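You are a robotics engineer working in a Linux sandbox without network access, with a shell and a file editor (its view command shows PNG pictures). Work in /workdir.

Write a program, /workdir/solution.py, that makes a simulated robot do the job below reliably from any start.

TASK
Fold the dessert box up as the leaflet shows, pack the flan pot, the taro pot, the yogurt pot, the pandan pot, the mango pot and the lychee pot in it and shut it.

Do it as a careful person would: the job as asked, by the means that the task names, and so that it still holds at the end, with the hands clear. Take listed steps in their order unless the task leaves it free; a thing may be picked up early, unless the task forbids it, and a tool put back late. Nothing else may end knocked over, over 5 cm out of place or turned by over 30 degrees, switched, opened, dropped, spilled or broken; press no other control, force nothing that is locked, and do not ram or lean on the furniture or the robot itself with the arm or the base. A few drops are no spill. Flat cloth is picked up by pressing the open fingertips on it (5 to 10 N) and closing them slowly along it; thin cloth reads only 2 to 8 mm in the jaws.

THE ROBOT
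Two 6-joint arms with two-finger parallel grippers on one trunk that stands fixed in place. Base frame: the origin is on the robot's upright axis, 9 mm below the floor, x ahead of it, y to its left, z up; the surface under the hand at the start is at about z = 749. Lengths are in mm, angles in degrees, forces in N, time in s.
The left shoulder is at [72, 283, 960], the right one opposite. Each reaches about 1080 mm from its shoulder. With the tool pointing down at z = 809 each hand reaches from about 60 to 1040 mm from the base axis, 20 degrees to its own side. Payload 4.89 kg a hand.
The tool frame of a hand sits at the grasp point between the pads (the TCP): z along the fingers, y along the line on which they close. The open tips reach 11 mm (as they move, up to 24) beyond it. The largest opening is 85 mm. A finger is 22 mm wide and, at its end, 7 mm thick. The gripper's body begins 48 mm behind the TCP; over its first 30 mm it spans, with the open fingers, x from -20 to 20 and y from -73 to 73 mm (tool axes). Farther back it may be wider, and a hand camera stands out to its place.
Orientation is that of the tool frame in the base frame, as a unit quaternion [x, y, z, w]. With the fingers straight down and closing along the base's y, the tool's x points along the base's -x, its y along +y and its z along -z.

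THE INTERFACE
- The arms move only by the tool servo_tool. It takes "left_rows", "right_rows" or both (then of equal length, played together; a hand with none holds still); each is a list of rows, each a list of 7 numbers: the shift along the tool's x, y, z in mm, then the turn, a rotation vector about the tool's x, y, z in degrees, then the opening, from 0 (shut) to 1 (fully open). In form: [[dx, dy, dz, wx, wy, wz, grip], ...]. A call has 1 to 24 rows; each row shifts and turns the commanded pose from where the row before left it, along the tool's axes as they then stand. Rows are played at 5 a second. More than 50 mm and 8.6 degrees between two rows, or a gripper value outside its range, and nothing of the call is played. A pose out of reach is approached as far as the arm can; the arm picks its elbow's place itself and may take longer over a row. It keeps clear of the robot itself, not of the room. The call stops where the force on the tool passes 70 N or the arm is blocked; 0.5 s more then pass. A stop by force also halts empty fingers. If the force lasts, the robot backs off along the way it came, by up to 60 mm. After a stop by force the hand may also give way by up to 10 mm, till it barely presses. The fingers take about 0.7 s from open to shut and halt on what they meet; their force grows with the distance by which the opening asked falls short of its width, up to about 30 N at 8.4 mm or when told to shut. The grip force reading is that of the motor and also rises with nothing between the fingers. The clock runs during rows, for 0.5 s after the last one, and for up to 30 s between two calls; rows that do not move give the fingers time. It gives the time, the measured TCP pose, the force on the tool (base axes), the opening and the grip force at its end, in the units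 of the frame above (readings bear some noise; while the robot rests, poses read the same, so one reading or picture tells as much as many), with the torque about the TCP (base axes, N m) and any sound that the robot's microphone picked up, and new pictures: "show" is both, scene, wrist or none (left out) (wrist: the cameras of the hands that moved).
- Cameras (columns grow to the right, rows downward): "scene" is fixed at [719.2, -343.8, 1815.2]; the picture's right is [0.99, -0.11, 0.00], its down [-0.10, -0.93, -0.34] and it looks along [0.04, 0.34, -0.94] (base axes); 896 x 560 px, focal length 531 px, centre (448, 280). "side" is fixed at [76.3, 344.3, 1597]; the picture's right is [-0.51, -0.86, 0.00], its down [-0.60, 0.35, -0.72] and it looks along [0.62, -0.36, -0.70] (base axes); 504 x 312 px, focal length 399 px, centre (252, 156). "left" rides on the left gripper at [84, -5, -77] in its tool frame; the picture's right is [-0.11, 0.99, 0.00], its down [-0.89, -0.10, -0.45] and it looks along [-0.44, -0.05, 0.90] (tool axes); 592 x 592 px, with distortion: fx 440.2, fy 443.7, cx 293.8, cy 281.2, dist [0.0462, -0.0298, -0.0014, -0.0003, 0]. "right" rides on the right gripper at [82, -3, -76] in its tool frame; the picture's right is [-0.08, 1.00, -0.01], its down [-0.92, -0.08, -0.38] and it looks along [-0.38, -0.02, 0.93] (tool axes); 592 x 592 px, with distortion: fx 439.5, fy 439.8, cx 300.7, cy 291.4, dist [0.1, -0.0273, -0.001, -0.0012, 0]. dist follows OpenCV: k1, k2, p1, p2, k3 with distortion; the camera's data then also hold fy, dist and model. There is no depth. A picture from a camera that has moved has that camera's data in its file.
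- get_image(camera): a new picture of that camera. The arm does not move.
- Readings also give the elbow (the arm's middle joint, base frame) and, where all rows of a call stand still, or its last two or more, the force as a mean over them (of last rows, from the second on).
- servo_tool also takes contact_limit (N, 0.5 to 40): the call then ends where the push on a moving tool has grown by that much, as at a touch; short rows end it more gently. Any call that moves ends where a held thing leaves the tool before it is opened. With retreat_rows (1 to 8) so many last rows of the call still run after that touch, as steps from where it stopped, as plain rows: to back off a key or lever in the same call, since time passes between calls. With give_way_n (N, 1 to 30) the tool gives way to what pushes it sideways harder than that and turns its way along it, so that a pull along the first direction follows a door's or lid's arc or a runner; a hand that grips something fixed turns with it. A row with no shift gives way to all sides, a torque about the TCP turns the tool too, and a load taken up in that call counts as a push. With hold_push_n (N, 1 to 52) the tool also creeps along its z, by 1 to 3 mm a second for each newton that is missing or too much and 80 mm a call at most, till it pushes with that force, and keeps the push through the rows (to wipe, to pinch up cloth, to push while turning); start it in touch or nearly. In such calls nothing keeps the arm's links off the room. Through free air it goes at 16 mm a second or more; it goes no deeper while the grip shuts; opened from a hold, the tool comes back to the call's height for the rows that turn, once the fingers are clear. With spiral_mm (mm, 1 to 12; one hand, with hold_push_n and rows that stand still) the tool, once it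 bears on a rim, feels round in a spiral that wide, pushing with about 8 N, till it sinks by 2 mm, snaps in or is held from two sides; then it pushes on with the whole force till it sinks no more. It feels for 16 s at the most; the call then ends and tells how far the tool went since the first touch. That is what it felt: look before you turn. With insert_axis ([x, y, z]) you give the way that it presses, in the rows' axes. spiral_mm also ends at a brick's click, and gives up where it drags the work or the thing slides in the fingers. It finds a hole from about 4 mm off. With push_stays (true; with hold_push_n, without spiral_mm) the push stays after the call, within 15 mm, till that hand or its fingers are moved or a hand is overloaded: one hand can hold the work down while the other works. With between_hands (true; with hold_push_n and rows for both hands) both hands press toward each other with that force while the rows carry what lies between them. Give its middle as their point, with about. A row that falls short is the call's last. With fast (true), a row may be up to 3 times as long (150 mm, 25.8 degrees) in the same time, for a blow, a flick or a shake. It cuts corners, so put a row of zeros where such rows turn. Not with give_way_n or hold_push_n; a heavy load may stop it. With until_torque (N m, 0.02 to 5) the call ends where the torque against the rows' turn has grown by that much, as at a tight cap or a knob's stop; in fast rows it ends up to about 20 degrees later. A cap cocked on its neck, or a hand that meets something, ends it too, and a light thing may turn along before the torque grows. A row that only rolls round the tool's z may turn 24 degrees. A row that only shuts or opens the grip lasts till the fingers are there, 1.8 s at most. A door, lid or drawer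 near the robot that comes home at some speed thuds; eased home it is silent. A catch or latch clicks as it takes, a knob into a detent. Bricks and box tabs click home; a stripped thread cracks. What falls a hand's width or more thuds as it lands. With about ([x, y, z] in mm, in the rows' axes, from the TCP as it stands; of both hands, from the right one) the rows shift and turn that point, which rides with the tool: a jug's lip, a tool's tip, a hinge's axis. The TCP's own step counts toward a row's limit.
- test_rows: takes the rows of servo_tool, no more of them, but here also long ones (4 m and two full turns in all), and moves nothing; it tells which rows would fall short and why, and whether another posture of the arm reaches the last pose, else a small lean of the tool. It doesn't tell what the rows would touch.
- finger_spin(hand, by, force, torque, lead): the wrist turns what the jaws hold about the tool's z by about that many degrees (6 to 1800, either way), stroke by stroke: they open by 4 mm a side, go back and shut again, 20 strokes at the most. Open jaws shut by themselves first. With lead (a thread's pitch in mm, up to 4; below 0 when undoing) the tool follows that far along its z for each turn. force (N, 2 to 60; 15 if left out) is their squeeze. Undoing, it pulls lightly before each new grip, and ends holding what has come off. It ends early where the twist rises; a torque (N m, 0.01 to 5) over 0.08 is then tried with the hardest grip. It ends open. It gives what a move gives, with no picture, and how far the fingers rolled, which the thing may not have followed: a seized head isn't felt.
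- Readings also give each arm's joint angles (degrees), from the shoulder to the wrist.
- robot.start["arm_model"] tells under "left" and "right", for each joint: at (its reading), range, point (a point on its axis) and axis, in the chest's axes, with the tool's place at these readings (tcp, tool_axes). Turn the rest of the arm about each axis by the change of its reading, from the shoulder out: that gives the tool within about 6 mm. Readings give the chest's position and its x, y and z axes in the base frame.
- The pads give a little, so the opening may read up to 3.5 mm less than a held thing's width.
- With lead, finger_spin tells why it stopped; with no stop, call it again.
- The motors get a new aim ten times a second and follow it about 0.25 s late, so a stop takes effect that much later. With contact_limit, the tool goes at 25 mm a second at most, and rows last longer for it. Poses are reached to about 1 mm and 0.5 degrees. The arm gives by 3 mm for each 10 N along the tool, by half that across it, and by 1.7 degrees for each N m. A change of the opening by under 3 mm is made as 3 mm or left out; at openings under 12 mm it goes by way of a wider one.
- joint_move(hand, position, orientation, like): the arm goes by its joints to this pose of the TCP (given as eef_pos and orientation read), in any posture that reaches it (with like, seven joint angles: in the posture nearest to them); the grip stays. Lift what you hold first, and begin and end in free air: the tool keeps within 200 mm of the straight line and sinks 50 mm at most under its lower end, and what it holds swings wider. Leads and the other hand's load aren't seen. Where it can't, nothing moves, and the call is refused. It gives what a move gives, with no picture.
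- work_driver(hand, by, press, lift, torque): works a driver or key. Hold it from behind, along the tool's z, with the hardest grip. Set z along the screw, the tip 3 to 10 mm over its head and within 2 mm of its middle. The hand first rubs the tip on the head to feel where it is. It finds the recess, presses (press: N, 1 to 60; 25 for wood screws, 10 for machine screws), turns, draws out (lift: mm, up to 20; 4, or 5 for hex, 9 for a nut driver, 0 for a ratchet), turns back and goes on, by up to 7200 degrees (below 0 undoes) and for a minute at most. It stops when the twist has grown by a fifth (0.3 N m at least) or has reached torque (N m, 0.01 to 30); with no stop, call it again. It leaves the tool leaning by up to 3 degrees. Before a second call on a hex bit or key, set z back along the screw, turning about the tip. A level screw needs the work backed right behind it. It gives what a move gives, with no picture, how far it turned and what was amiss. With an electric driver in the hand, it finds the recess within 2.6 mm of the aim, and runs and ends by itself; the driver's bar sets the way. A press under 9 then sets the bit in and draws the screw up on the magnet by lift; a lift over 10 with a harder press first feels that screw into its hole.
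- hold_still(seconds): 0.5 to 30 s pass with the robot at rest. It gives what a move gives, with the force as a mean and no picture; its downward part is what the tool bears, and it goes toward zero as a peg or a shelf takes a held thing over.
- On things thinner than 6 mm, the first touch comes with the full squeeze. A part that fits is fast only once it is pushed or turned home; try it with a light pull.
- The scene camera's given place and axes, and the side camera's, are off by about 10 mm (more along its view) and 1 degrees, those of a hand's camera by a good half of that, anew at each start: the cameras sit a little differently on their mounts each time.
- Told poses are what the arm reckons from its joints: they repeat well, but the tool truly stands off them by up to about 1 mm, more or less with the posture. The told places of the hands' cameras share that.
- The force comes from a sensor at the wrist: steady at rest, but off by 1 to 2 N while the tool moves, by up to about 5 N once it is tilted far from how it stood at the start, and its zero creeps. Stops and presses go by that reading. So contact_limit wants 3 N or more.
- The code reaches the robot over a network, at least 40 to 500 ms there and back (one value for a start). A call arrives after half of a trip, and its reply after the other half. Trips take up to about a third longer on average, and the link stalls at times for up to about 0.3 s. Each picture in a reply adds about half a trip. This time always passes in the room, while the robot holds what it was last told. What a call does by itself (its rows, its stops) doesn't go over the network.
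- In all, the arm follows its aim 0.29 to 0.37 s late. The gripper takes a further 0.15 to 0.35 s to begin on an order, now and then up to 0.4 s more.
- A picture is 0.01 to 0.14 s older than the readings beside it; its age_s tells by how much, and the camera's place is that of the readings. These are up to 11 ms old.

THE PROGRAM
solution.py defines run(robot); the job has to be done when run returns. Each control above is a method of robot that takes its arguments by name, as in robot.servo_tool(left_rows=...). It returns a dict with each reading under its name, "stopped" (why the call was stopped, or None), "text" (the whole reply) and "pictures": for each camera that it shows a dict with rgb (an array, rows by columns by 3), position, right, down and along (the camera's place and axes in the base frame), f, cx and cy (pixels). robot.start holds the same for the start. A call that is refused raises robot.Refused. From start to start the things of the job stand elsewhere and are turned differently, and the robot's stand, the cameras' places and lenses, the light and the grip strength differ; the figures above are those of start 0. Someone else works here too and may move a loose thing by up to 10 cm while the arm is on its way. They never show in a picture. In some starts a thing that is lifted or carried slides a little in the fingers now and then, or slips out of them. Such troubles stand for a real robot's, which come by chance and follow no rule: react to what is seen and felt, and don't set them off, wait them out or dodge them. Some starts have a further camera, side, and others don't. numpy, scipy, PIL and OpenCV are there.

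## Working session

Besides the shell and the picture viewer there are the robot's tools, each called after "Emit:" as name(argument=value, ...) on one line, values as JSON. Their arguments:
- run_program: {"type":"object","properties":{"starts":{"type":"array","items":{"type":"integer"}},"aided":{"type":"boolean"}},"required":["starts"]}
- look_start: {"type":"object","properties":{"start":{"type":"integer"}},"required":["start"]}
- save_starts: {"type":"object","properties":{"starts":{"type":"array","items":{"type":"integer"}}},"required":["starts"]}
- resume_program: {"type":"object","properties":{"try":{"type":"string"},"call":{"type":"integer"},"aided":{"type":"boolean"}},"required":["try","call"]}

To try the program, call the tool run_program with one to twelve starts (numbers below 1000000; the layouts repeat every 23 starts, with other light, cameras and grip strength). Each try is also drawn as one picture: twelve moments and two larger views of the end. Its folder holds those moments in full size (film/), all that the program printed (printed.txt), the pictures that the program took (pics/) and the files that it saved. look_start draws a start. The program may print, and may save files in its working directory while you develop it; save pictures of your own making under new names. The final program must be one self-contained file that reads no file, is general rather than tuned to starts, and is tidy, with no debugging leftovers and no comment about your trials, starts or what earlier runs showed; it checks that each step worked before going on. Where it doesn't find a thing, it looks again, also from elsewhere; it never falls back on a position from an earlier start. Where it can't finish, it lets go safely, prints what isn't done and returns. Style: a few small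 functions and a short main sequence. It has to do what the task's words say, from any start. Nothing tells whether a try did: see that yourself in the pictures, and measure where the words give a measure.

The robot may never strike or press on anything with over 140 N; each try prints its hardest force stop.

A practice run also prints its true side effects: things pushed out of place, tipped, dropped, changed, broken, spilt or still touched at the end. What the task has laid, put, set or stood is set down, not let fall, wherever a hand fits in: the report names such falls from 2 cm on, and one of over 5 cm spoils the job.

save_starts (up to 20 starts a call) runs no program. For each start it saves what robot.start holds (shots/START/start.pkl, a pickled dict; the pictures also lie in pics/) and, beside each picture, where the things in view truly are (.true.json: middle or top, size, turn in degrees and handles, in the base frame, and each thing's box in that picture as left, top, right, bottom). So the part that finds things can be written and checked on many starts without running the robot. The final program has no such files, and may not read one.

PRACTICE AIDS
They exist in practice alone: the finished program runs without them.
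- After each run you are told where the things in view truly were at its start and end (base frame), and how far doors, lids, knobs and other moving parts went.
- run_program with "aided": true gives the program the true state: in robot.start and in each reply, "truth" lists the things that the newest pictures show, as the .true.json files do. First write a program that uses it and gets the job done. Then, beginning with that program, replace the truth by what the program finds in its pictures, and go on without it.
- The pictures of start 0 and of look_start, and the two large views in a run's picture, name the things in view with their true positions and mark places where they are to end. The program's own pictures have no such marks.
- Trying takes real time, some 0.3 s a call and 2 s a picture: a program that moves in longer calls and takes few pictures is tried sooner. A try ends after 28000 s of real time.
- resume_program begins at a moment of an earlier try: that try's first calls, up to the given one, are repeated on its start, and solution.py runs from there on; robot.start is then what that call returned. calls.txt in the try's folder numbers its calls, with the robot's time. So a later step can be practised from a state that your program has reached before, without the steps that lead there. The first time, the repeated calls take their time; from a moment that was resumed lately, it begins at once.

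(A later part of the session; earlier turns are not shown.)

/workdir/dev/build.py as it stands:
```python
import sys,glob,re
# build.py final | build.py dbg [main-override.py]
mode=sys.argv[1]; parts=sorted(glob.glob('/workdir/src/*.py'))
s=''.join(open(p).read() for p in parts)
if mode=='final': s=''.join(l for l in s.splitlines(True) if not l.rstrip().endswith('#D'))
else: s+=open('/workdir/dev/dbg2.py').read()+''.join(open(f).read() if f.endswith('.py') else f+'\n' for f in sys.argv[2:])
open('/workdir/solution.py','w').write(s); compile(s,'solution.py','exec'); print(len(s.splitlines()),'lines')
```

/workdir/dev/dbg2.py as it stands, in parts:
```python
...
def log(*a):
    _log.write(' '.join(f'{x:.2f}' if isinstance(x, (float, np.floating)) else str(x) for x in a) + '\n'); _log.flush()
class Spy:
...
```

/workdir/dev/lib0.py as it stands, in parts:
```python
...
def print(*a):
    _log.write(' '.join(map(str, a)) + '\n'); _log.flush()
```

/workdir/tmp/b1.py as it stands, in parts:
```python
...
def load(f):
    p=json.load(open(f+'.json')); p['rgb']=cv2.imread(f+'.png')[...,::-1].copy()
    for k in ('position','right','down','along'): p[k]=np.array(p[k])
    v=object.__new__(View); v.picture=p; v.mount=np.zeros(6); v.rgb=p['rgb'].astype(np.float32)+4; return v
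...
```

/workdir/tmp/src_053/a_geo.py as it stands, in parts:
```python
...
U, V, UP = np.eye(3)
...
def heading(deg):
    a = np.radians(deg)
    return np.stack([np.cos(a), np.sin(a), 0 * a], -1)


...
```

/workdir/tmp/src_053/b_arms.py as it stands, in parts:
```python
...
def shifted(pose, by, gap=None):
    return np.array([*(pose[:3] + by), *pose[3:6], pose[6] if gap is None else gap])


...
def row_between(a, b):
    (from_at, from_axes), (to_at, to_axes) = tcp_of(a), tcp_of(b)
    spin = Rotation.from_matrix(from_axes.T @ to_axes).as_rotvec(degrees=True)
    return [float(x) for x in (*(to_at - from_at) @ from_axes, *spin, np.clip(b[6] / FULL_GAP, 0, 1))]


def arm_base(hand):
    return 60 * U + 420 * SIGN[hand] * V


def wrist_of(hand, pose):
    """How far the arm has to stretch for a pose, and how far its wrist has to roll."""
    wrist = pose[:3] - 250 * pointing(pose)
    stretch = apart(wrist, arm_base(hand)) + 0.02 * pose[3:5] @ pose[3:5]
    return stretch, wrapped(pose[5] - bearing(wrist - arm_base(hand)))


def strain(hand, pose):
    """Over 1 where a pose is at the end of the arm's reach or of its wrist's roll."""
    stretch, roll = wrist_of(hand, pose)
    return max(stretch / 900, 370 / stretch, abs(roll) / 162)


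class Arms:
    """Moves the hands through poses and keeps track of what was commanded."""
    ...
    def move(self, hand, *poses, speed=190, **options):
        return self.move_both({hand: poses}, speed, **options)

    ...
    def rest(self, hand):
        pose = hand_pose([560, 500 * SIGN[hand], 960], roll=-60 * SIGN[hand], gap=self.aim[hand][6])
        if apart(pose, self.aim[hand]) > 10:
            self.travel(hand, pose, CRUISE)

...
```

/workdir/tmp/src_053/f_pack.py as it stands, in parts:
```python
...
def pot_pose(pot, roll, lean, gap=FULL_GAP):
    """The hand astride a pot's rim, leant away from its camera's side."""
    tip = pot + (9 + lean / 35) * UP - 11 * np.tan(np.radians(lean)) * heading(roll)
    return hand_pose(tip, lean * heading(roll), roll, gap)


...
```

View /workdir/runs/053_start144/film.png

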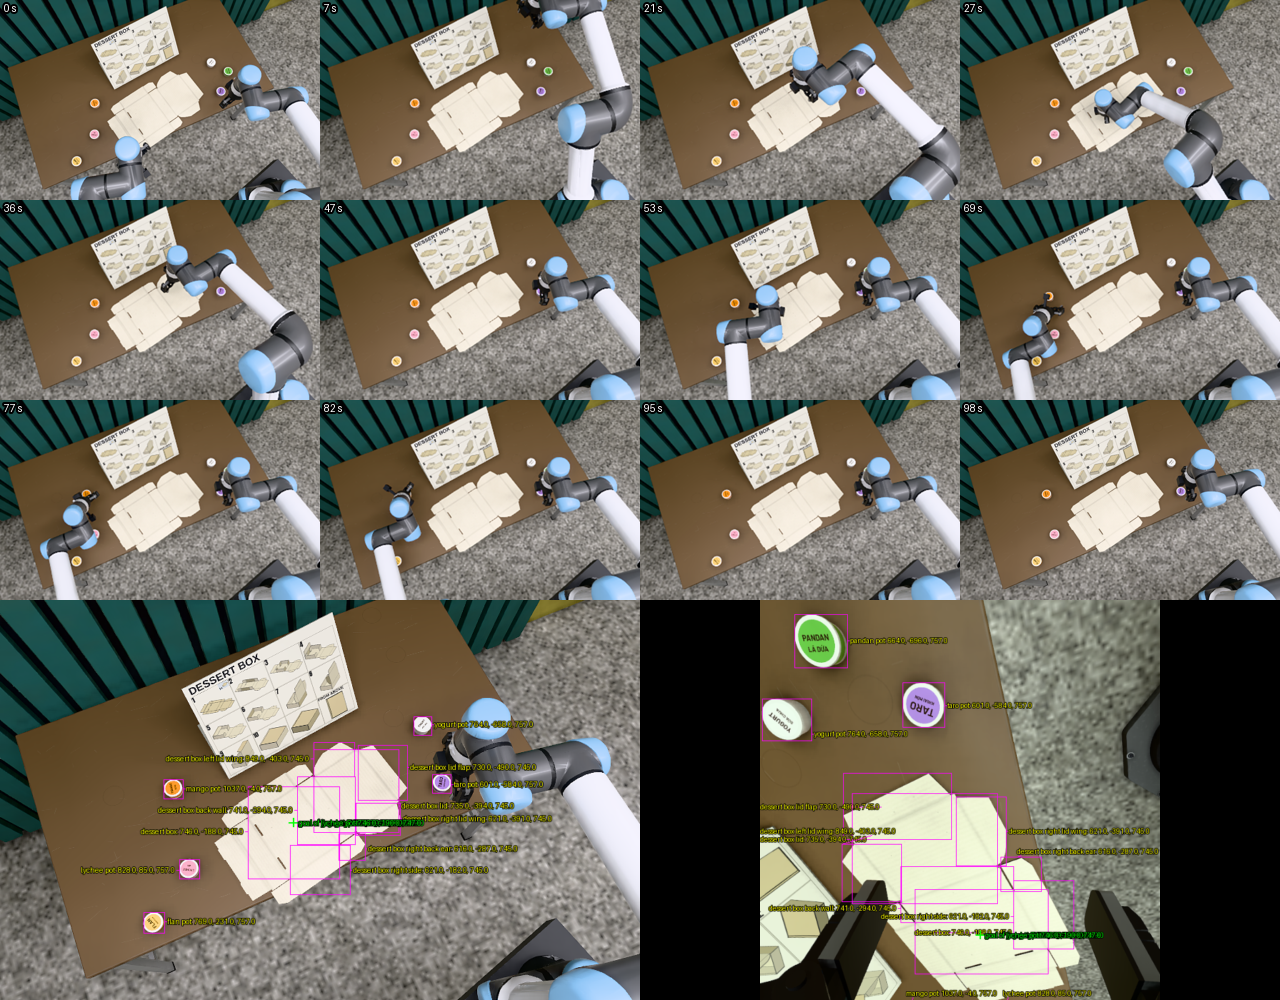

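View /workdir/runs/053_start146/film.png

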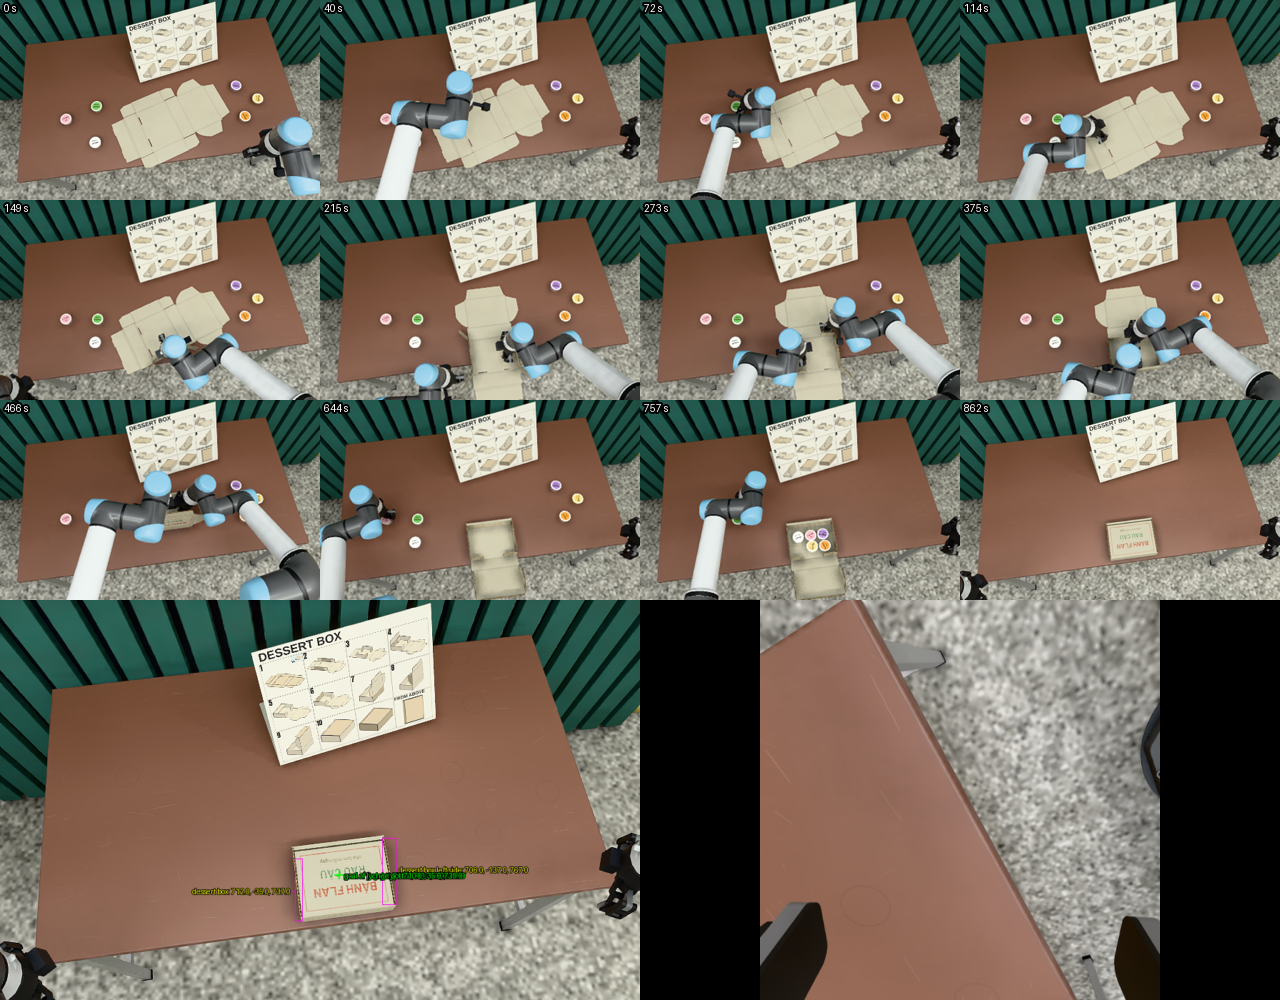

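```bash
cd /workdir; ls dev; cat dev/dbg2.py
```

```text
build.py
core.py
dbg.py
dbg2.py
e1.py
e10.py
e11.py
e12.py
e13.py
e14.py
e15.py
e16.py
e2.py
e3.py
e4.py
e5.py
e6.py
e7.py
e8.py
e9.py
fold.py
fold_A.py
last.sh
lib0.py
lookdata.py
m1.py
mont.py
off.py
old
pack.py
sub.py
sum.py
t_drop.py
t_ear.py
t_grip.py
t_tip.py
tail.sh
truth.py
vis.py


import pickle
np.set_printoptions(precision=1, suppress=True, linewidth=200)
_log = open('log.txt', 'w')
def log(*a):
    _log.write(' '.join(f'{x:.2f}' if isinstance(x, (float, np.floating)) else str(x) for x in a) + '\n'); _log.flush()
class Spy:
    def __init__(s, robot):
        s.r = robot; s.start = robot.start; s.Refused = robot.Refused; s.T = {}; s.n = 0; s.fresh = set(); s.kept = {}; s.see(robot.start)
    def see(s, r):
        tr = r.get('truth') or []
        if isinstance(tr, dict): tr = tr['things']
        for t in tr: s.T[t['name'].replace('dessert box ', '')] = t
        s.fresh = {t['name'].replace('dessert box ', '') for t in tr}
    def __getattr__(s, name):
        def call(**kw):
            r = getattr(s.r, name)(**kw); s.n += 1; s.see(r)
            if name != 'get_image':
                for l in r['text'].split('\n'):
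                    if l and not l.startswith(('t:', 'left_', 'right_', 'chest', 'left joints', 'right joints', 'hardest', 'stops so')) and 'by as much as was asked' not in l: log(f'   >>#{s.n}', l[:200])
            return r
        return call
def head(arms): return f"#{arms.robot.n} t{arms.reply['t']:.0f}"
def ang(arms, tag, *cams):
    s = arms.robot
    if not s.T or SKIP: return
    fresh = set()
    for c in cams or ('scene',):
        s.get_image(camera=c); fresh |= s.fresh
    b = s.T['dessert box']
    log(head(arms), 'ANG', tag, *[f"{''.join(w[0] for w in n.split())}={t['now']:.0f}" for n, t in sorted(s.T.items()) if 'now' in t and n in fresh and abs(t['now']) > .5], '|', np.array([*b['centre'], b['yaw'], b['tilt']]))
def note(arms, tag, box, *rest):
    if SKIP: return
    b = arms.robot.T.get('dessert box')
    log(head(arms), tag, *([] if box is None else [box.origin, box.yaw, np.array([box.w, box.d, box.h])] + (['TRUE', box.local(np.array(b['centre']))[:2], wrapped(b['yaw'] - box.yaw)] if b else [])), *rest)
def st(arms, box, tag, *hands):
    if mark(arms, tag.split()[0]): return
    log(head(arms), tag, *[f"{h[0]} {box.local(arms.measured(h)[:3])} e{(arms.measured(h) - arms.aim[h])[:3] @ box.axes} F{arms.force(h) @ box.axes} g{arms.gap(h)}" for h in hands or HANDS])
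def plain(x):
    if isinstance(x, View): return ('View', x.picture, x.hand, x.pose, x.mount)
    if isinstance(x, Frame): return (type(x).__name__, {k: v for k, v in x.__dict__.items() if k != 'grid'})
    return [plain(y) for y in x] if isinstance(x, list) else x
def keep(arms, **kw):
    if SKIP: return
    for k, v in kw.items(): pickle.dump(plain(v), open(f'{k}.pkl', 'wb'))
def pot_errors(arms, table):
    tp = np.array([t['centre'] for k, t in arms.robot.T.items() if k.endswith('pot')])
    return np.array([apart(tp, p).min() for p in table.pots]) if len(tp) else np.array(table.pots)[:, :2].ravel()

# ---- resume support: RESUME = (folder, call); the call has to be that of an st(...) line, or of a measure/locate/move_pot return
import copy
RESUME = None; SKIP = []; SNAP = {'marks': [], 'returns': {}}; COUNT = {}; STATE = {}
def unplain(x):
    if isinstance(x, list): return [unplain(y) for y in x]
    if isinstance(x, tuple) and x and isinstance(x[0], str):
        o = object.__new__(globals()[x[0]]); o.__dict__.update(copy.deepcopy(x[1]))
        if x[0] == 'Table': o.grid = GRID + o.origin[2] * UP
        return o
    return x
def mark(arms, key):
    COUNT[key] = COUNT.get(key, 0) + 1
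    if SKIP:
        if key == 'press': arms.clicks = 2
        if SKIP[0][:2] == (key, COUNT[key]):
            _, _, n, aim, mounts, pots, T = SKIP.pop()
            arms.aim, arms.mounts, STATE['table'].pots[:] = aim, mounts, pots
            arms.robot.n = n; arms.robot.T = {**T, **arms.robot.T} if 'truth' in arms.robot.start else {}
            log('RESUMED at', key, COUNT[key], n)
        return True
    SNAP['marks'].append(copy.deepcopy((key, COUNT[key], arms.robot.n, arms.aim, arms.mounts, STATE['table'].pots, arms.robot.T)))
    pickle.dump(SNAP['marks'], open('marks.pkl', 'wb'))
def recorded(f):
    name = f.__name__
    def g(arms, *a, **k):
        rets = SNAP['returns'].setdefault(name, [])
        if SKIP: r = unplain(rets[COUNT.get(name, 0)])
        else:
            r = f(arms, *a, **k); del rets[COUNT.get(name, 0):]
            rets.append(copy.deepcopy(plain(list(r) if isinstance(r, tuple) else r)))
        pickle.dump(SNAP['returns'], open('returns.pkl', 'wb'))
        if name == 'measure': STATE['table'] = r[1]
        mark(arms, name)
        return r
    return g
measure, locate, move_pot = map(recorded, (measure, locate, move_pot))
def skippable(f, value=None):
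    return lambda *a, **k: value if SKIP else f(*a, **k)
need, box_views = skippable(need), skippable(box_views); pots_in = skippable(pots_in, [])
Arms.move_both, Arms.wait = skippable(Arms.move_both, True), skippable(Arms.wait)
_run = run
def run(robot):
    if RESUME:
        folder = '/workdir/runs/' + RESUME[0]
        marks = pickle.load(open(folder + '/marks.pkl', 'rb'))
        k = max(i for i, m in enumerate(marks) if m[2] == RESUME[1])
        SNAP.update(marks=marks[:k + 1], returns=pickle.load(open(folder + '/returns.pkl', 'rb'))); SKIP.append(copy.deepcopy(marks[k]))
    try: _run(robot)
    except Halt: log('HALT')
class Halt(Exception): pass
def halt(*a, **k): raise Halt()
```

```bash
cd /workdir; python3 - <<'E'
import pickle,glob,numpy as np
np.set_printoptions(precision=3,suppress=True)
f=sorted(glob.glob('shots/*/start.pkl'))
s=pickle.load(open(f[0],'rb'))
import pprint; pprint.pprint(s['arm_model']['left'],width=200)
print(len(f))
E
grep -h -B1 -A2 "pot missed" runs/0{40,41,45,46,50,51,52}_*/log.txt | cut -c1-170 | head -90; grep -h "short by" runs/0{45,46,51}_*/log.txt | cut -c1-220 | head -20
```

```text
{'at': [-5.06, 8.19, 0.0, 92.63, 100.84, 89.99, -5.02],
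 'axis': [[0.0, 0.0, -1.0], [-0.0882, 0.9961, 0.0], [0.0, 0.0, 0.0], [-0.0882, 0.9961, 0.0], [0.0882, -0.9961, 0.0], [0.9961, 0.0882, 0.0002], [-0.0003, 0.0001, 1.0]],
 'point': [[60.0, 420.0, 0.0], [72.2, 282.5, 0.0], [72.2, 282.5, 0.0], [121.0, 418.4, 420.7], [504.5, 452.3, 347.1], [515.7, 325.8, 347.1], [615.3, 334.6, 247.1]],
 'range': [[-170.0, 170.0], [-95.0, 112.0], [0.0, 0.0], [2.0, 164.0], [-66.0, 273.0], [-170.0, 170.0], [-175.0, 175.0]],
 'slides': [False, False, False, False, False, False, False],
 'tcp': [615.4, 334.6, 105.0],
 'tool_axes': [[-1.0, -0.0007, -0.0003], [-0.0007, 1.0, -0.0001], [0.0003, -0.0001, -1.0]]}
40
plan (np.float64(43.26916923325352), 45) [(0, 'left', array([572., 388.])), (1, 'right', array([ 876., -284.])), (2, 'left', array([660., 404.])), (3, 'right', array([ 88
#53 t89 pot missed 0 [568.  292.  733.7] 85.00
#59 t100 took 0 l [567.1 295.9] 0.94 roll 230 w 44.79 43.00 16.00
#61 t105 put [1.8 0.2 0.4] [-0.3  0.5  1.1] 43.80
--
#52 t98 put [ 0.9 -0.3  1. ] [-1.1  0.   4.3] 44.30
#57 t108 pot missed 2 [ 768.  -166.   736.7] 85.30
#64 t124 took 2 r [ 770.2 -165.6] 1.76 roll 305 w 46.77 44.80 16.40
#67 t135 put [ 1.3  0.4 -0.2] [-0.4  0.1  0.8] 44.80
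--
#42 t96 put [-0.4  1.  -2.6] [-0.8 -1.2 -2.4] 46.00
#48 t110 pot missed 3 [ 686. -138.  742.] 85.20
#54 t121 took 3 r [ 685.8 -137.7] 1.30 roll 80 w 49.10 46.40 13.60
#56 t126 put [ 0.3  0.3 -0.4] [ 0.6 -0.3  2. ] 46.40
--
#334 t797 put [ 0.4 -0.5 -0.1] [0.7 0.  1.6] 44.40
#339 t806 pot missed 1 [ 824.  -276.   733.7] 83.30
#345 t816 took 1 r [ 823.6 -274.2] 0.46 roll 150 w 44.74 43.00 16.80
#347 t822 put [ 0.4 -0.4  1.1] [-0.5  0.8  1.8] 43.00
--
#345 t786 SLIPPED [ 814.5 -298.   779.6  -18.    17.5  135.2   38.1] 38.00
#348 t789 pot missed 0 [ 884.5 -336.   733.6] 85.20
#354 t798 took 0 r [ 887.5 -338.9] 1.24 roll 135 w 45.10 43.20 24.50
#356 t805 put [ 0.3  0.2 -0. ] [-0.1  0.7  0.5] 43.20
--
plan (np.float64(31.833621386496176), -30) [(0, 'left', array([884., 340.])), (1, 'left', array([884., 428.])), (5, 'right', array([ 828., -372.]))]
#36 t81 pot missed 0 [1062.   254.   738.3] 85.10
#42 t93 took 0 l [1064.7  253. ] 1.18 roll 185 w 46.06 44.80 16.60
#44 t98 put [ 0.2  0.  -0.6] [0.7 0.6 2.7] 44.80
--
#316 t759 put [-0.2  0.2 -0.4] [-2.6 -0.7  4. ] 46.10
#338 t789 pot missed 2 [842.  210.  739.8] 85.30
#344 t801 took 2 l [843.  207.8] 1.25 roll 220 w 47.26 46.10 13.50
#346 t807 put [ 1.6  0.2 -1.4] [-1.4 -0.9 -1.2] 46.10
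--
#42 t89 put [ 0.2 -0.9 -0.3] [-0.5 -0.5  2.3] 44.80
#63 t117 pot missed 2 [ 882.  -276.   746.2] 85.10
#70 t136 took 2 r [ 882.6 -276.9] 0.40 roll 225 w 47.56 44.80 14.10
#73 t148 put [ 0.8 -0.9  1.3] [-0.2  0.3  1. ] 44.80
--
#281 t706 locate [687.1  -3.2 731.7] 88.77 [97.4 72.6 54.7] TRUE [ 0.2 -0.9] 0.23 1.00 [-1.  -0.2  0. ]
#285 t716 pot missed 3 [964.  308.  731.7] 83.30
#291 t727 took 3 l [966.6 308.1] 2.47 roll 0 w 50.67 48.80 16.40
#293 t734 put [-1.1 -0.8 -0.8] [-0.7  0.4  1.8] 49.20
--
#304 t763 put [-0.3  0.5 -0.2] [ 0.  -0.2  0.8] 46.40 stopped in row 6 (right hand): the force on the tool changed by as much as was asked; the commanded pose now lies on
#325 t787 pot missed 0 [ 794.  -636.   730.9] 83.20
#331 t800 took 0 r [ 794.5 -637.4] 794.55 roll 135 w 48.69 46.00 12.50
#334 t809 put [ 0.4 -0.3 -1. ] [ 0.3 -1.2  1.5] 46.00 None
--
#60 t115 RETRY back
#83 t141 pot missed 2 [ 764.  -234.   740.7] 84.80
#89 t152 took 2 r [ 764.4 -234. ] 838.00 roll 85 w 48.71 45.60 15.90
#91 t156 put [-1.7 -0.5 -2.2] [-0.9 -0.7 -0.1] 45.60 None
--
#261 t649 locate [686.1 -29.3 749.9] 99.49 [106.2  74.1  52.3] 0.96 [ 0.9 -0.7  0. ]
#281 t676 pot missed 4 [636.  426.  749.9] 83.30
#287 t689 took 4 l [634.1 424.9] 724.00 roll 10 w 47.72 44.10 12.80
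#289 t696 put [ 0.3  0.3 -0.9] [ 0.1 -0.1  1.9] 44.10 None
--
#41 t95 put [-0.2 -0.4  0.2] [0.1 0.2 0.4] 52.30 None
#47 t109 pot missed 1 [1092.  -414.   738.2] 85.20
#53 t120 took 1 r [1092.2 -414.2] -268.00 roll 165 w 51.34 49.70 15.60
#55 t126 put [0.3 0.1 1.7] [-0.8 -0.3  3.4] 49.70 None
--
#318 t855 put [-0.2  0.2 -0.4] [ 2.4 -0.5  4.7] 46.80 None
#323 t865 pot missed 1 [892.  276.  744.3] 84.70
#329 t876 took 1 l [893.1 276.3] -143.35 roll 270 w 49.04 46.30 13.50
#331 t882 put [ 0.3  0.1 -0.4] [1.5 0.4 4.2] 46.80 None
--
#375 t867 locate [673.2 -96.1 733.3] 79.20 [90.4 80.6 53.3] TRUE [ 1.2 -0.6] -0.20 0.98 [-3.  -0.1  0. ]
#382 t878 pot missed 0 [653.2 -37.2 733.3] 60.40
#401 t899 pot missed 0 [666.  -28.  733.3] 84.40
#422 t930 pot missed 0 [666.  -30.  733.3] 84.40
#441 t951 pot missed 0 [666.  -28.  733.3] 84.40
#448 t966 pot missed 0 [664.9 -31.8 733.3] 60.80
--
#313 t789 locate [677.3  65.9 733.6] 104.11 [106.   79.7  58.2] TRUE [1.1 0. ] -0.11 1.00 [0.1 0.1 0. ]
#333 t817 pot missed 5 [678.   10.  733.6] 85.30
#352 t842 pot missed 5 [678.   10.  733.6] 85.30
#371 t867 pot missed 5 [678.    8.  733.6] 85.30
#390 t892 pot missed 5 [678.   10.  733.6] 85.30
#409 t916 pot missed 5 [678.   10.  733.6] 85.30
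--
#296 t741 locate [686.6 119.2 737. ] 100.09 [103.   76.8  51.2] TRUE [0.9 0.4] -0.09 0.90 [-2.3 -0.3  0. ]
#303 t753 pot missed 2 [687.7  58.4 737. ] 62.40
#306 t756 pot missed 2 [675.7  68.4 737. ] 84.80
#313 t771 took 2 r [673.6  63.3] 2.90 roll 190 w 47.37 47.30 10.50
#316 t782 put [-0.2  0.2 -1.3] [-0.2 -0.8 -1.1] 47.30 None
--
   >>#98 right hand out of reach, approached as far as the arm can: row 19 (row 19: the arm would meet the other arm; short by 37.0 mm and 2.0 degrees)
   >>#88 right hand out of reach, approached as far as the arm can: row 15 (row 15: the arm would meet the other arm; short by 19.0 mm and 1.0 degrees)
   >>#89 right hand out of reach, approached as far as the arm can: row 1 (row 1: the arm would meet the other arm; short by 28.0 mm and 1.0 degrees)
   >>#346 left hand out of reach, approached as far as the arm can: row 9 (row 9: joint 3 at its end (1 is at the shoulder); short by 2.0 mm and 5.0 degrees)
   >>#213 left hand out of reach, approached as far as the arm can: row 9 (row 9: joint 3 at its end (1 is at the shoulder); short by 7.0 mm and 1.0 degrees)
   >>#214 left hand out of reach, approached as far as the arm can: row 1 (row 1: joint 3 at its end (1 is at the shoulder); short by 7.0 mm and 1.0 degrees)
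   >>#215 left hand out of reach, approached as far as the arm can: row 1 (row 1: joint 3 at its end (1 is at the shoulder); short by 7.0 mm and 1.0 degrees)
```

```bash
cd /workdir && ls tmp | head -100; grep -l "arm_model" dev/*.py tmp/*.py; cat dev/off.py; ls shots
```

```text
a.png
b1.py
b2.py
before_wrap.py
leaf.png
m.png
m0.png
m1.png
o1.py
solution_051.py
solution_053.py
src_041
src_046
src_051
src_053
t1.py
t10.py
t2.py
t3.py
t30.py
t31.py
t32.py
t4.py
t5.py
t6.py
t7.py
t8.py
t9.py
import sys,glob,pickle,time
sys.path.insert(0,'/workdir/dev')
exec(open('/workdir/src/a_geo.py').read())
import os
if os.path.exists('/workdir/src/b_arms.py'): exec(open('/workdir/src/b_arms.py').read())
else:
    import core
    tcp_of=core.tcp_of; hand_pose=core.hand_pose
exec(open('/workdir/src/c_see.py').read())
np.set_printoptions(precision=2,suppress=True,linewidth=220)
def data(n,run='031'):
    return pickle.load(open(f'/workdir/runs/{run}_start{n}/data.pkl','rb'))
def old_views(n,d):
    s=pickle.load(open(f'/workdir/shots/{n}/start.pkl','rb'))
    mounts={h:np.zeros(6) for h in HANDS}; out=[]
    for t,h,p in d['shots']:
        if h=='scene': continue
        A=lambda q: np.column_stack([q[k] for k in ('right','down','along')])
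        q=s['pictures'][h]; R0=Rotation.from_quat(s[h+'_orientation']).as_matrix()
        R=A(p)@A(q).T@R0; tcp=p['position']+A(p)@A(q).T@(np.array(s[h+'_eef_pos'])-q['position'])
        v=View(p,h,hand_pose(tcp+11*R[:,2],roll=bearing(-R[:,0]),gap=85),mounts[h]); v.tag=t; out.append(v)
    return out,mounts
def true_size(T):
    P=lambda n: np.array(T[n]['pivot'])
    a=P('lid flap')-P('inner wall'); W,D=T['dessert box']['size'][:2]
    c=np.mean([P('left side'),P('right side'),P('back wall'),P('front wall'),T['dessert box']['centre']],0)
    return c,bearing(a)-90,W/2,D/2,(np.linalg.norm(a)-2*D+10-6.3)/2
for f in sorted(glob.glob('/workdir/src/[d-z]_*.py')): exec(open(f).read())
def unplain(x):
    if isinstance(x,list): return [unplain(y) for y in x]
    if isinstance(x,tuple) and x[0]=='View': return View(*x[1:])
    if isinstance(x,tuple):
        o=object.__new__(globals()[x[0]]); o.__dict__.update(x[1]); o.grid=GRID+o.origin[2]*UP; return o
    return x
def kept(run,name): return unplain(pickle.load(open(f'/workdir/runs/{run}/{name}.pkl','rb')))
def note(*a): pass
log=st=keep=ang=note
import json
def pic_view(f):
    p={k:(np.array(v) if isinstance(v,list) else v) for k,v in json.load(open(f[:-4]+'.json')).items()}
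    p['rgb']=cv2.imread(f)[...,::-1].copy(); v=object.__new__(View)
    v.picture,v.hand,v.mount,v.rgb=p,f[:-4].split('_')[-1],np.zeros(6),p['rgb'].astype(np.float32)+4
    return v
def hand_pics(run):
    return sorted((f for f in glob.glob(f'/workdir/runs/{run}/pics/*.png') if f.endswith(('left.png','right.png'))),key=lambda f:int(os.path.basename(f).split('_')[0]))
0
1
10
11
12
13
14
15
16
17
18
19
2
20
21
22
23
24
25
26
27
28
29
3
30
31
32
33
34
35
36
37
38
39
4
5
6
7
8
9
```

```bash
cd /workdir && cat > tmp/r1.py <<'E'
import re,glob,json,numpy as np
P={}
for n in range(40):
    T={}
    for f in glob.glob(f'shots/{n}/**/*.true.json',recursive=True):
        t=json.load(open(f)); t=t['things'] if isinstance(t,dict) else t
        for x in t:
            if x['name'].endswith('pot'): T[x['name']]=x['centre'][:2]
    P[n]=np.array(list(T.values()))
rng=np.random.default_rng(0)
a=rng.uniform(0,2*np.pi,4000); r=rng.uniform(30,100,4000); D=np.c_[r*np.cos(a),r*np.sin(a)]
own=[];best=[]
for n in range(23):
    p=P[n]; m=np.median(p[:,1]); B=np.array([[60,420 if q[1]>m else -420] for q in p])
    R=np.linalg.norm(p-B,axis=1); k=R.argmax()
    print(n,len(p),np.sort(R).round(),p[k])
    for q,b in zip(p,B):
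        own.append(np.linalg.norm(q+D-b,axis=1)); best.append(np.minimum(*[np.linalg.norm(q+D-[60,s*420],axis=1) for s in(1,-1)]))
own=np.array(own);best=np.array(best)
for lim in (1030,1040,1050,1060,1070,1080,1095): print(lim,(own>lim).mean().round(4),(best>lim).mean().round(4))
E
python3 tmp/r1.py
cat > dev/t_reach.py <<'E'

def run(robot):
    arms = Arms(Spy(robot))
    arms.rest("right")
    hand = "left"
    for b in (-22, 0):
        for lean in (0, 25, 35, 42, 47, 52):
            for skew in (0, 8, -8) if lean in (47,) else (0,):
                roll = b + 180 + skew
                arms.move(hand, shifted(pot_pose(arm_base(hand) + 780 * heading(b) + 745 * UP, roll, lean, 55), 150 * UP))
                lo, hi = 850, 1120
                while hi - lo > 2:
                    R = (lo + hi) / 2
                    pose = pot_pose(arm_base(hand) + R * heading(b) + 745 * UP, roll, lean, 55)
                    t = robot.test_rows(left_rows=[row_between(arms.aim[hand], pose)])["text"]
                    if "short" in t and "none" not in t.lower()[:60]: hi, why = R, t
                    else: lo, ok = R, t
                log(b, lean, skew, lo, strain(hand, pose), wrist_of(hand, pose), why[:200].replace("\n", " "))
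    log(ok)
E
python3 dev/build.py dbg dev/t_reach.py
```

```text
0 6 [551. 589. 645. 724. 783. 882.] [ 931. -278.]
1 6 [596. 634. 683. 780. 787. 966.] [1025. -379.]
2 6 [ 570.  582.  721.  757.  933. 1004.] [1027. -151.]
3 6 [555. 683. 780. 798. 979. 995.] [987.  59.]
4 6 [ 659.  691.  766.  819.  880. 1010.] [979.  -1.]
5 6 [646. 691. 712. 723. 811. 945.] [1004. -367.]
6 6 [ 565.  664.  734.  743.  838. 1003.] [966. -10.]
7 6 [626. 640. 785. 879. 940. 982.] [1020. -211.]
8 6 [698. 714. 776. 842. 859. 890.] [939. 282.]
9 6 [ 679.  699.  710.  748.  953. 1003.] [1024.  144.]
10 6 [ 583.  614.  733.  797.  870. 1004.] [1030.  162.]
11 6 [584. 646. 761. 795. 953. 975.] [1018. -241.]
12 6 [604. 644. 710. 844. 944. 971.] [1027. -334.]
13 6 [509. 680. 763. 821. 848. 908.] [926. 147.]
14 6 [ 634.  682.  760.  812.  876. 1002.] [972.   4.]
15 6 [597. 658. 710. 717. 795. 851.] [ 911. -429.]
16 6 [545. 682. 764. 856. 880. 929.] [919.  67.]
17 6 [ 669.  691.  787.  862.  946. 1007.] [1067.  394.]
18 6 [604. 654. 689. 855. 875. 917.] [ 977. -420.]
19 6 [702. 719. 746. 812. 910. 986.] [1046.  450.]
20 6 [622. 695. 772. 806. 842. 894.] [ 940. -260.]
21 6 [554. 718. 730. 762. 829. 872.] [927. 326.]
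22 6 [623. 658. 718. 850. 919. 919.] [961. 237.]
1030 0.0293 0.026
1040 0.0215 0.0184
1050 0.0149 0.0124
1060 0.0098 0.0079
1070 0.006 0.0045
1080 0.0032 0.0022
1095 0.0007 0.0004
1286 lines
```

Emit:
run_program(starts=[144], aided=true)

```text
start 144: the program crashed; ended at 535 s after 495 calls; force stops 0; side effects: none; picture: runs/054_start144/film.png
truly, at the start (base frame, mm): dessert box middle [746.0, -188.0, 745.0], turned 177.0 degrees; flan pot middle [769.0, 231.0, 757.0], turned 7.0 degrees; dessert box inside top [746.0, -190.0, 747.0], turned 177.0 degrees; taro pot middle [601.0, -584.0, 757.0], turned -51.0 degrees; yogurt pot middle [764.0, -658.0, 757.0], turned -78.0 degrees; pandan pot middle [664.0, -696.0, 757.0], turned 151.0 degrees; mango pot middle [966.0, -10.0, 757.0], turned -22.0 degrees; lychee pot middle [828.0, 85.0, 757.0], turned 46.0 degrees; dessert box right lid wing middle [621.0, -391.0, 745.0], turned to 0.0 degrees (shut 90.0, open 0.0); dessert box right front ear middle [627.0, -76.0, 745.0], turned to -0.0 degrees (shut 90.0, open 0.0); dessert box lid flap middle [730.0, -490.0, 745.0], turned to 0.0 degrees (shut 90.0, open 0.0); dessert box right back ear middle [616.0, -287.0, 745.0], turned to 0.0 degrees (shut 90.0, open 0.0); dessert box right side middle [621.0, -182.0, 745.0], turned to 0.0 degrees (shut 90.0, open 0.0); dessert box lid middle [735.0, -394.0, 745.0], turned to 0.0 degrees (shut 90.0, open 0.0); dessert box inner wall middle [755.0, -25.0, 745.0], turned to -0.0 degrees (shut 90.0, open 0.0); dessert box wall top middle [753.0, -53.0, 745.0], turned to -0.0 degrees (shut 90.0, open 0.0)
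truly, at the end (base frame, mm): dessert box middle [746.0, -188.0, 745.0], turned 177.0 degrees; flan pot middle [769.0, 231.0, 757.0], turned 7.0 degrees; dessert box inside top [746.0, -190.0, 747.0], turned 177.0 degrees; taro pot middle [601.0, -584.0, 757.0], turned -51.0 degrees; yogurt pot middle [764.0, -658.0, 757.0], turned -78.0 degrees; pandan pot middle [664.0, -696.0, 757.0], turned 151.0 degrees; mango pot middle [966.0, -10.0, 757.0], turned -22.0 degrees; lychee pot middle [828.0, 85.0, 757.0], turned 46.0 degrees; dessert box inner wall middle [755.0, -25.0, 745.0], turned to -0.0 degrees (shut 90.0, open 0.0); dessert box wall top middle [753.0, -53.0, 745.0], turned to -0.0 degrees (shut 90.0, open 0.0); dessert box right lid wing middle [621.0, -391.0, 745.0], turned to 0.0 degrees (shut 90.0, open 0.0); dessert box front wall middle [752.0, -83.0, 745.0], turned to -0.0 degrees (shut 90.0, open 0.0); dessert box lid flap middle [730.0, -490.0, 745.0], turned to 0.0 degrees (shut 90.0, open 0.0); dessert box left front ear middle [877.0, -89.0, 745.0], turned to -0.0 degrees (shut 90.0, open 0.0); dessert box right front ear middle [627.0, -76.0, 745.0], turned to -0.0 degrees (shut 90.0, open 0.0); dessert box lid middle [735.0, -394.0, 745.0], turned to 0.0 degrees (shut 90.0, open 0.0)
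truly, parts that move: dessert box right lid wing turns from 90 (shut) to 0 (open) degrees: 0 at the start, 0 to 0 on the way, 0 at the end; dessert box right front ear turns from 90 (shut) to 0 (open) degrees: -0 at the start, -0 to -0 on the way, -0 at the end; dessert box lid flap turns from 90 (shut) to 0 (open) degrees: 0 at the start, 0 to 0 on the way, 0 at the end; dessert box right back ear turns from 90 (shut) to 0 (open) degrees: 0 at the start, 0 to 0 on the way, 0 at the end; dessert box right side turns from 90 (shut) to 0 (open) degrees: 0 at the start, 0 to 0 on the way, 0 at the end; dessert box lid turns from 90 (shut) to 0 (open) degrees: 0 at the start, 0 to 0 on the way, 0 at the end; dessert box inner wall turns from 90 (shut) to 0 (open) degrees: -0 at the start, -0 to -0 on the way, -0 at the end; dessert box wall top turns from 90 (shut) to 0 (open) degrees: -0 at the start, -0 to -0 on the way, -0 at the end
t + row < count - 1 and self.move_both(rest, speed, loaded, **options)
                                       ~~~~~~~~~~~~~~^^^^^^^^^^^^^^^^^^^^^^^^^^^^^^^^
  File "solution.py", line 1254, in <lambda>
    return lambda *a, **k: value if SKIP else f(*a, **k)
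                                              ~^^^^^^^^^
  File "solution.py", line 249, in move_both
    return first + row < count - 1 and self.move_both(rest, speed, loaded, **options)
                                       ~~~~~~~~~~~~~~^^^^^^^^^^^^^^^^^^^^^^^^^^^^^^^^
  File "solution.py", line 1254, in <lambda>
    return lambda *a, **k: value if SKIP else f(*a, **k)
                                              ~^^^^^^^^^
  File "solution.py", line 249, in move_both
    return first + row < count - 1 and self.move_both(rest, speed, loaded, **options)
                                       ~~~~~~~~~~~~~~^^^^^^^^^^^^^^^^^^^^^^^^^^^^^^^^
  File "solution.py", line 1254, in <lambda>
    return lambda *a, **k: value if SKIP else f(*a, **k)
                                              ~^^^^^^^^^
  File "solution.py", line 237, in move_both
    self.reply = self.robot.servo_tool(show="none", **rows, **options)
                 ~~~~~~~~~~~~~~~~~~~~~^^^^^^^^^^^^^^^^^^^^^^^^^^^^^^^^
  File "solution.py", line 1184, in call
    r = getattr(s.r, name)(**kw); s.n += 1; s.see(r)
    ~~~~~~~~~^^^^^^^^^^^^^^^^^^^^^^^^^^^^^^^^^^^^^^^^^^^^^^^^^^^^^^^^^^^^^^^^^^^^^^^^^^^^^^^^^^^^
    for chunk in iterable:
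                 ^^^^^^^^
    yield from _iterencode_dict(o, _current_indent_level)
    yield from chunks
    yield from chunks
    chunks = _iterencode_list(value, _current_indent_level)
RecursionError: maximum recursion depth exceeded
```

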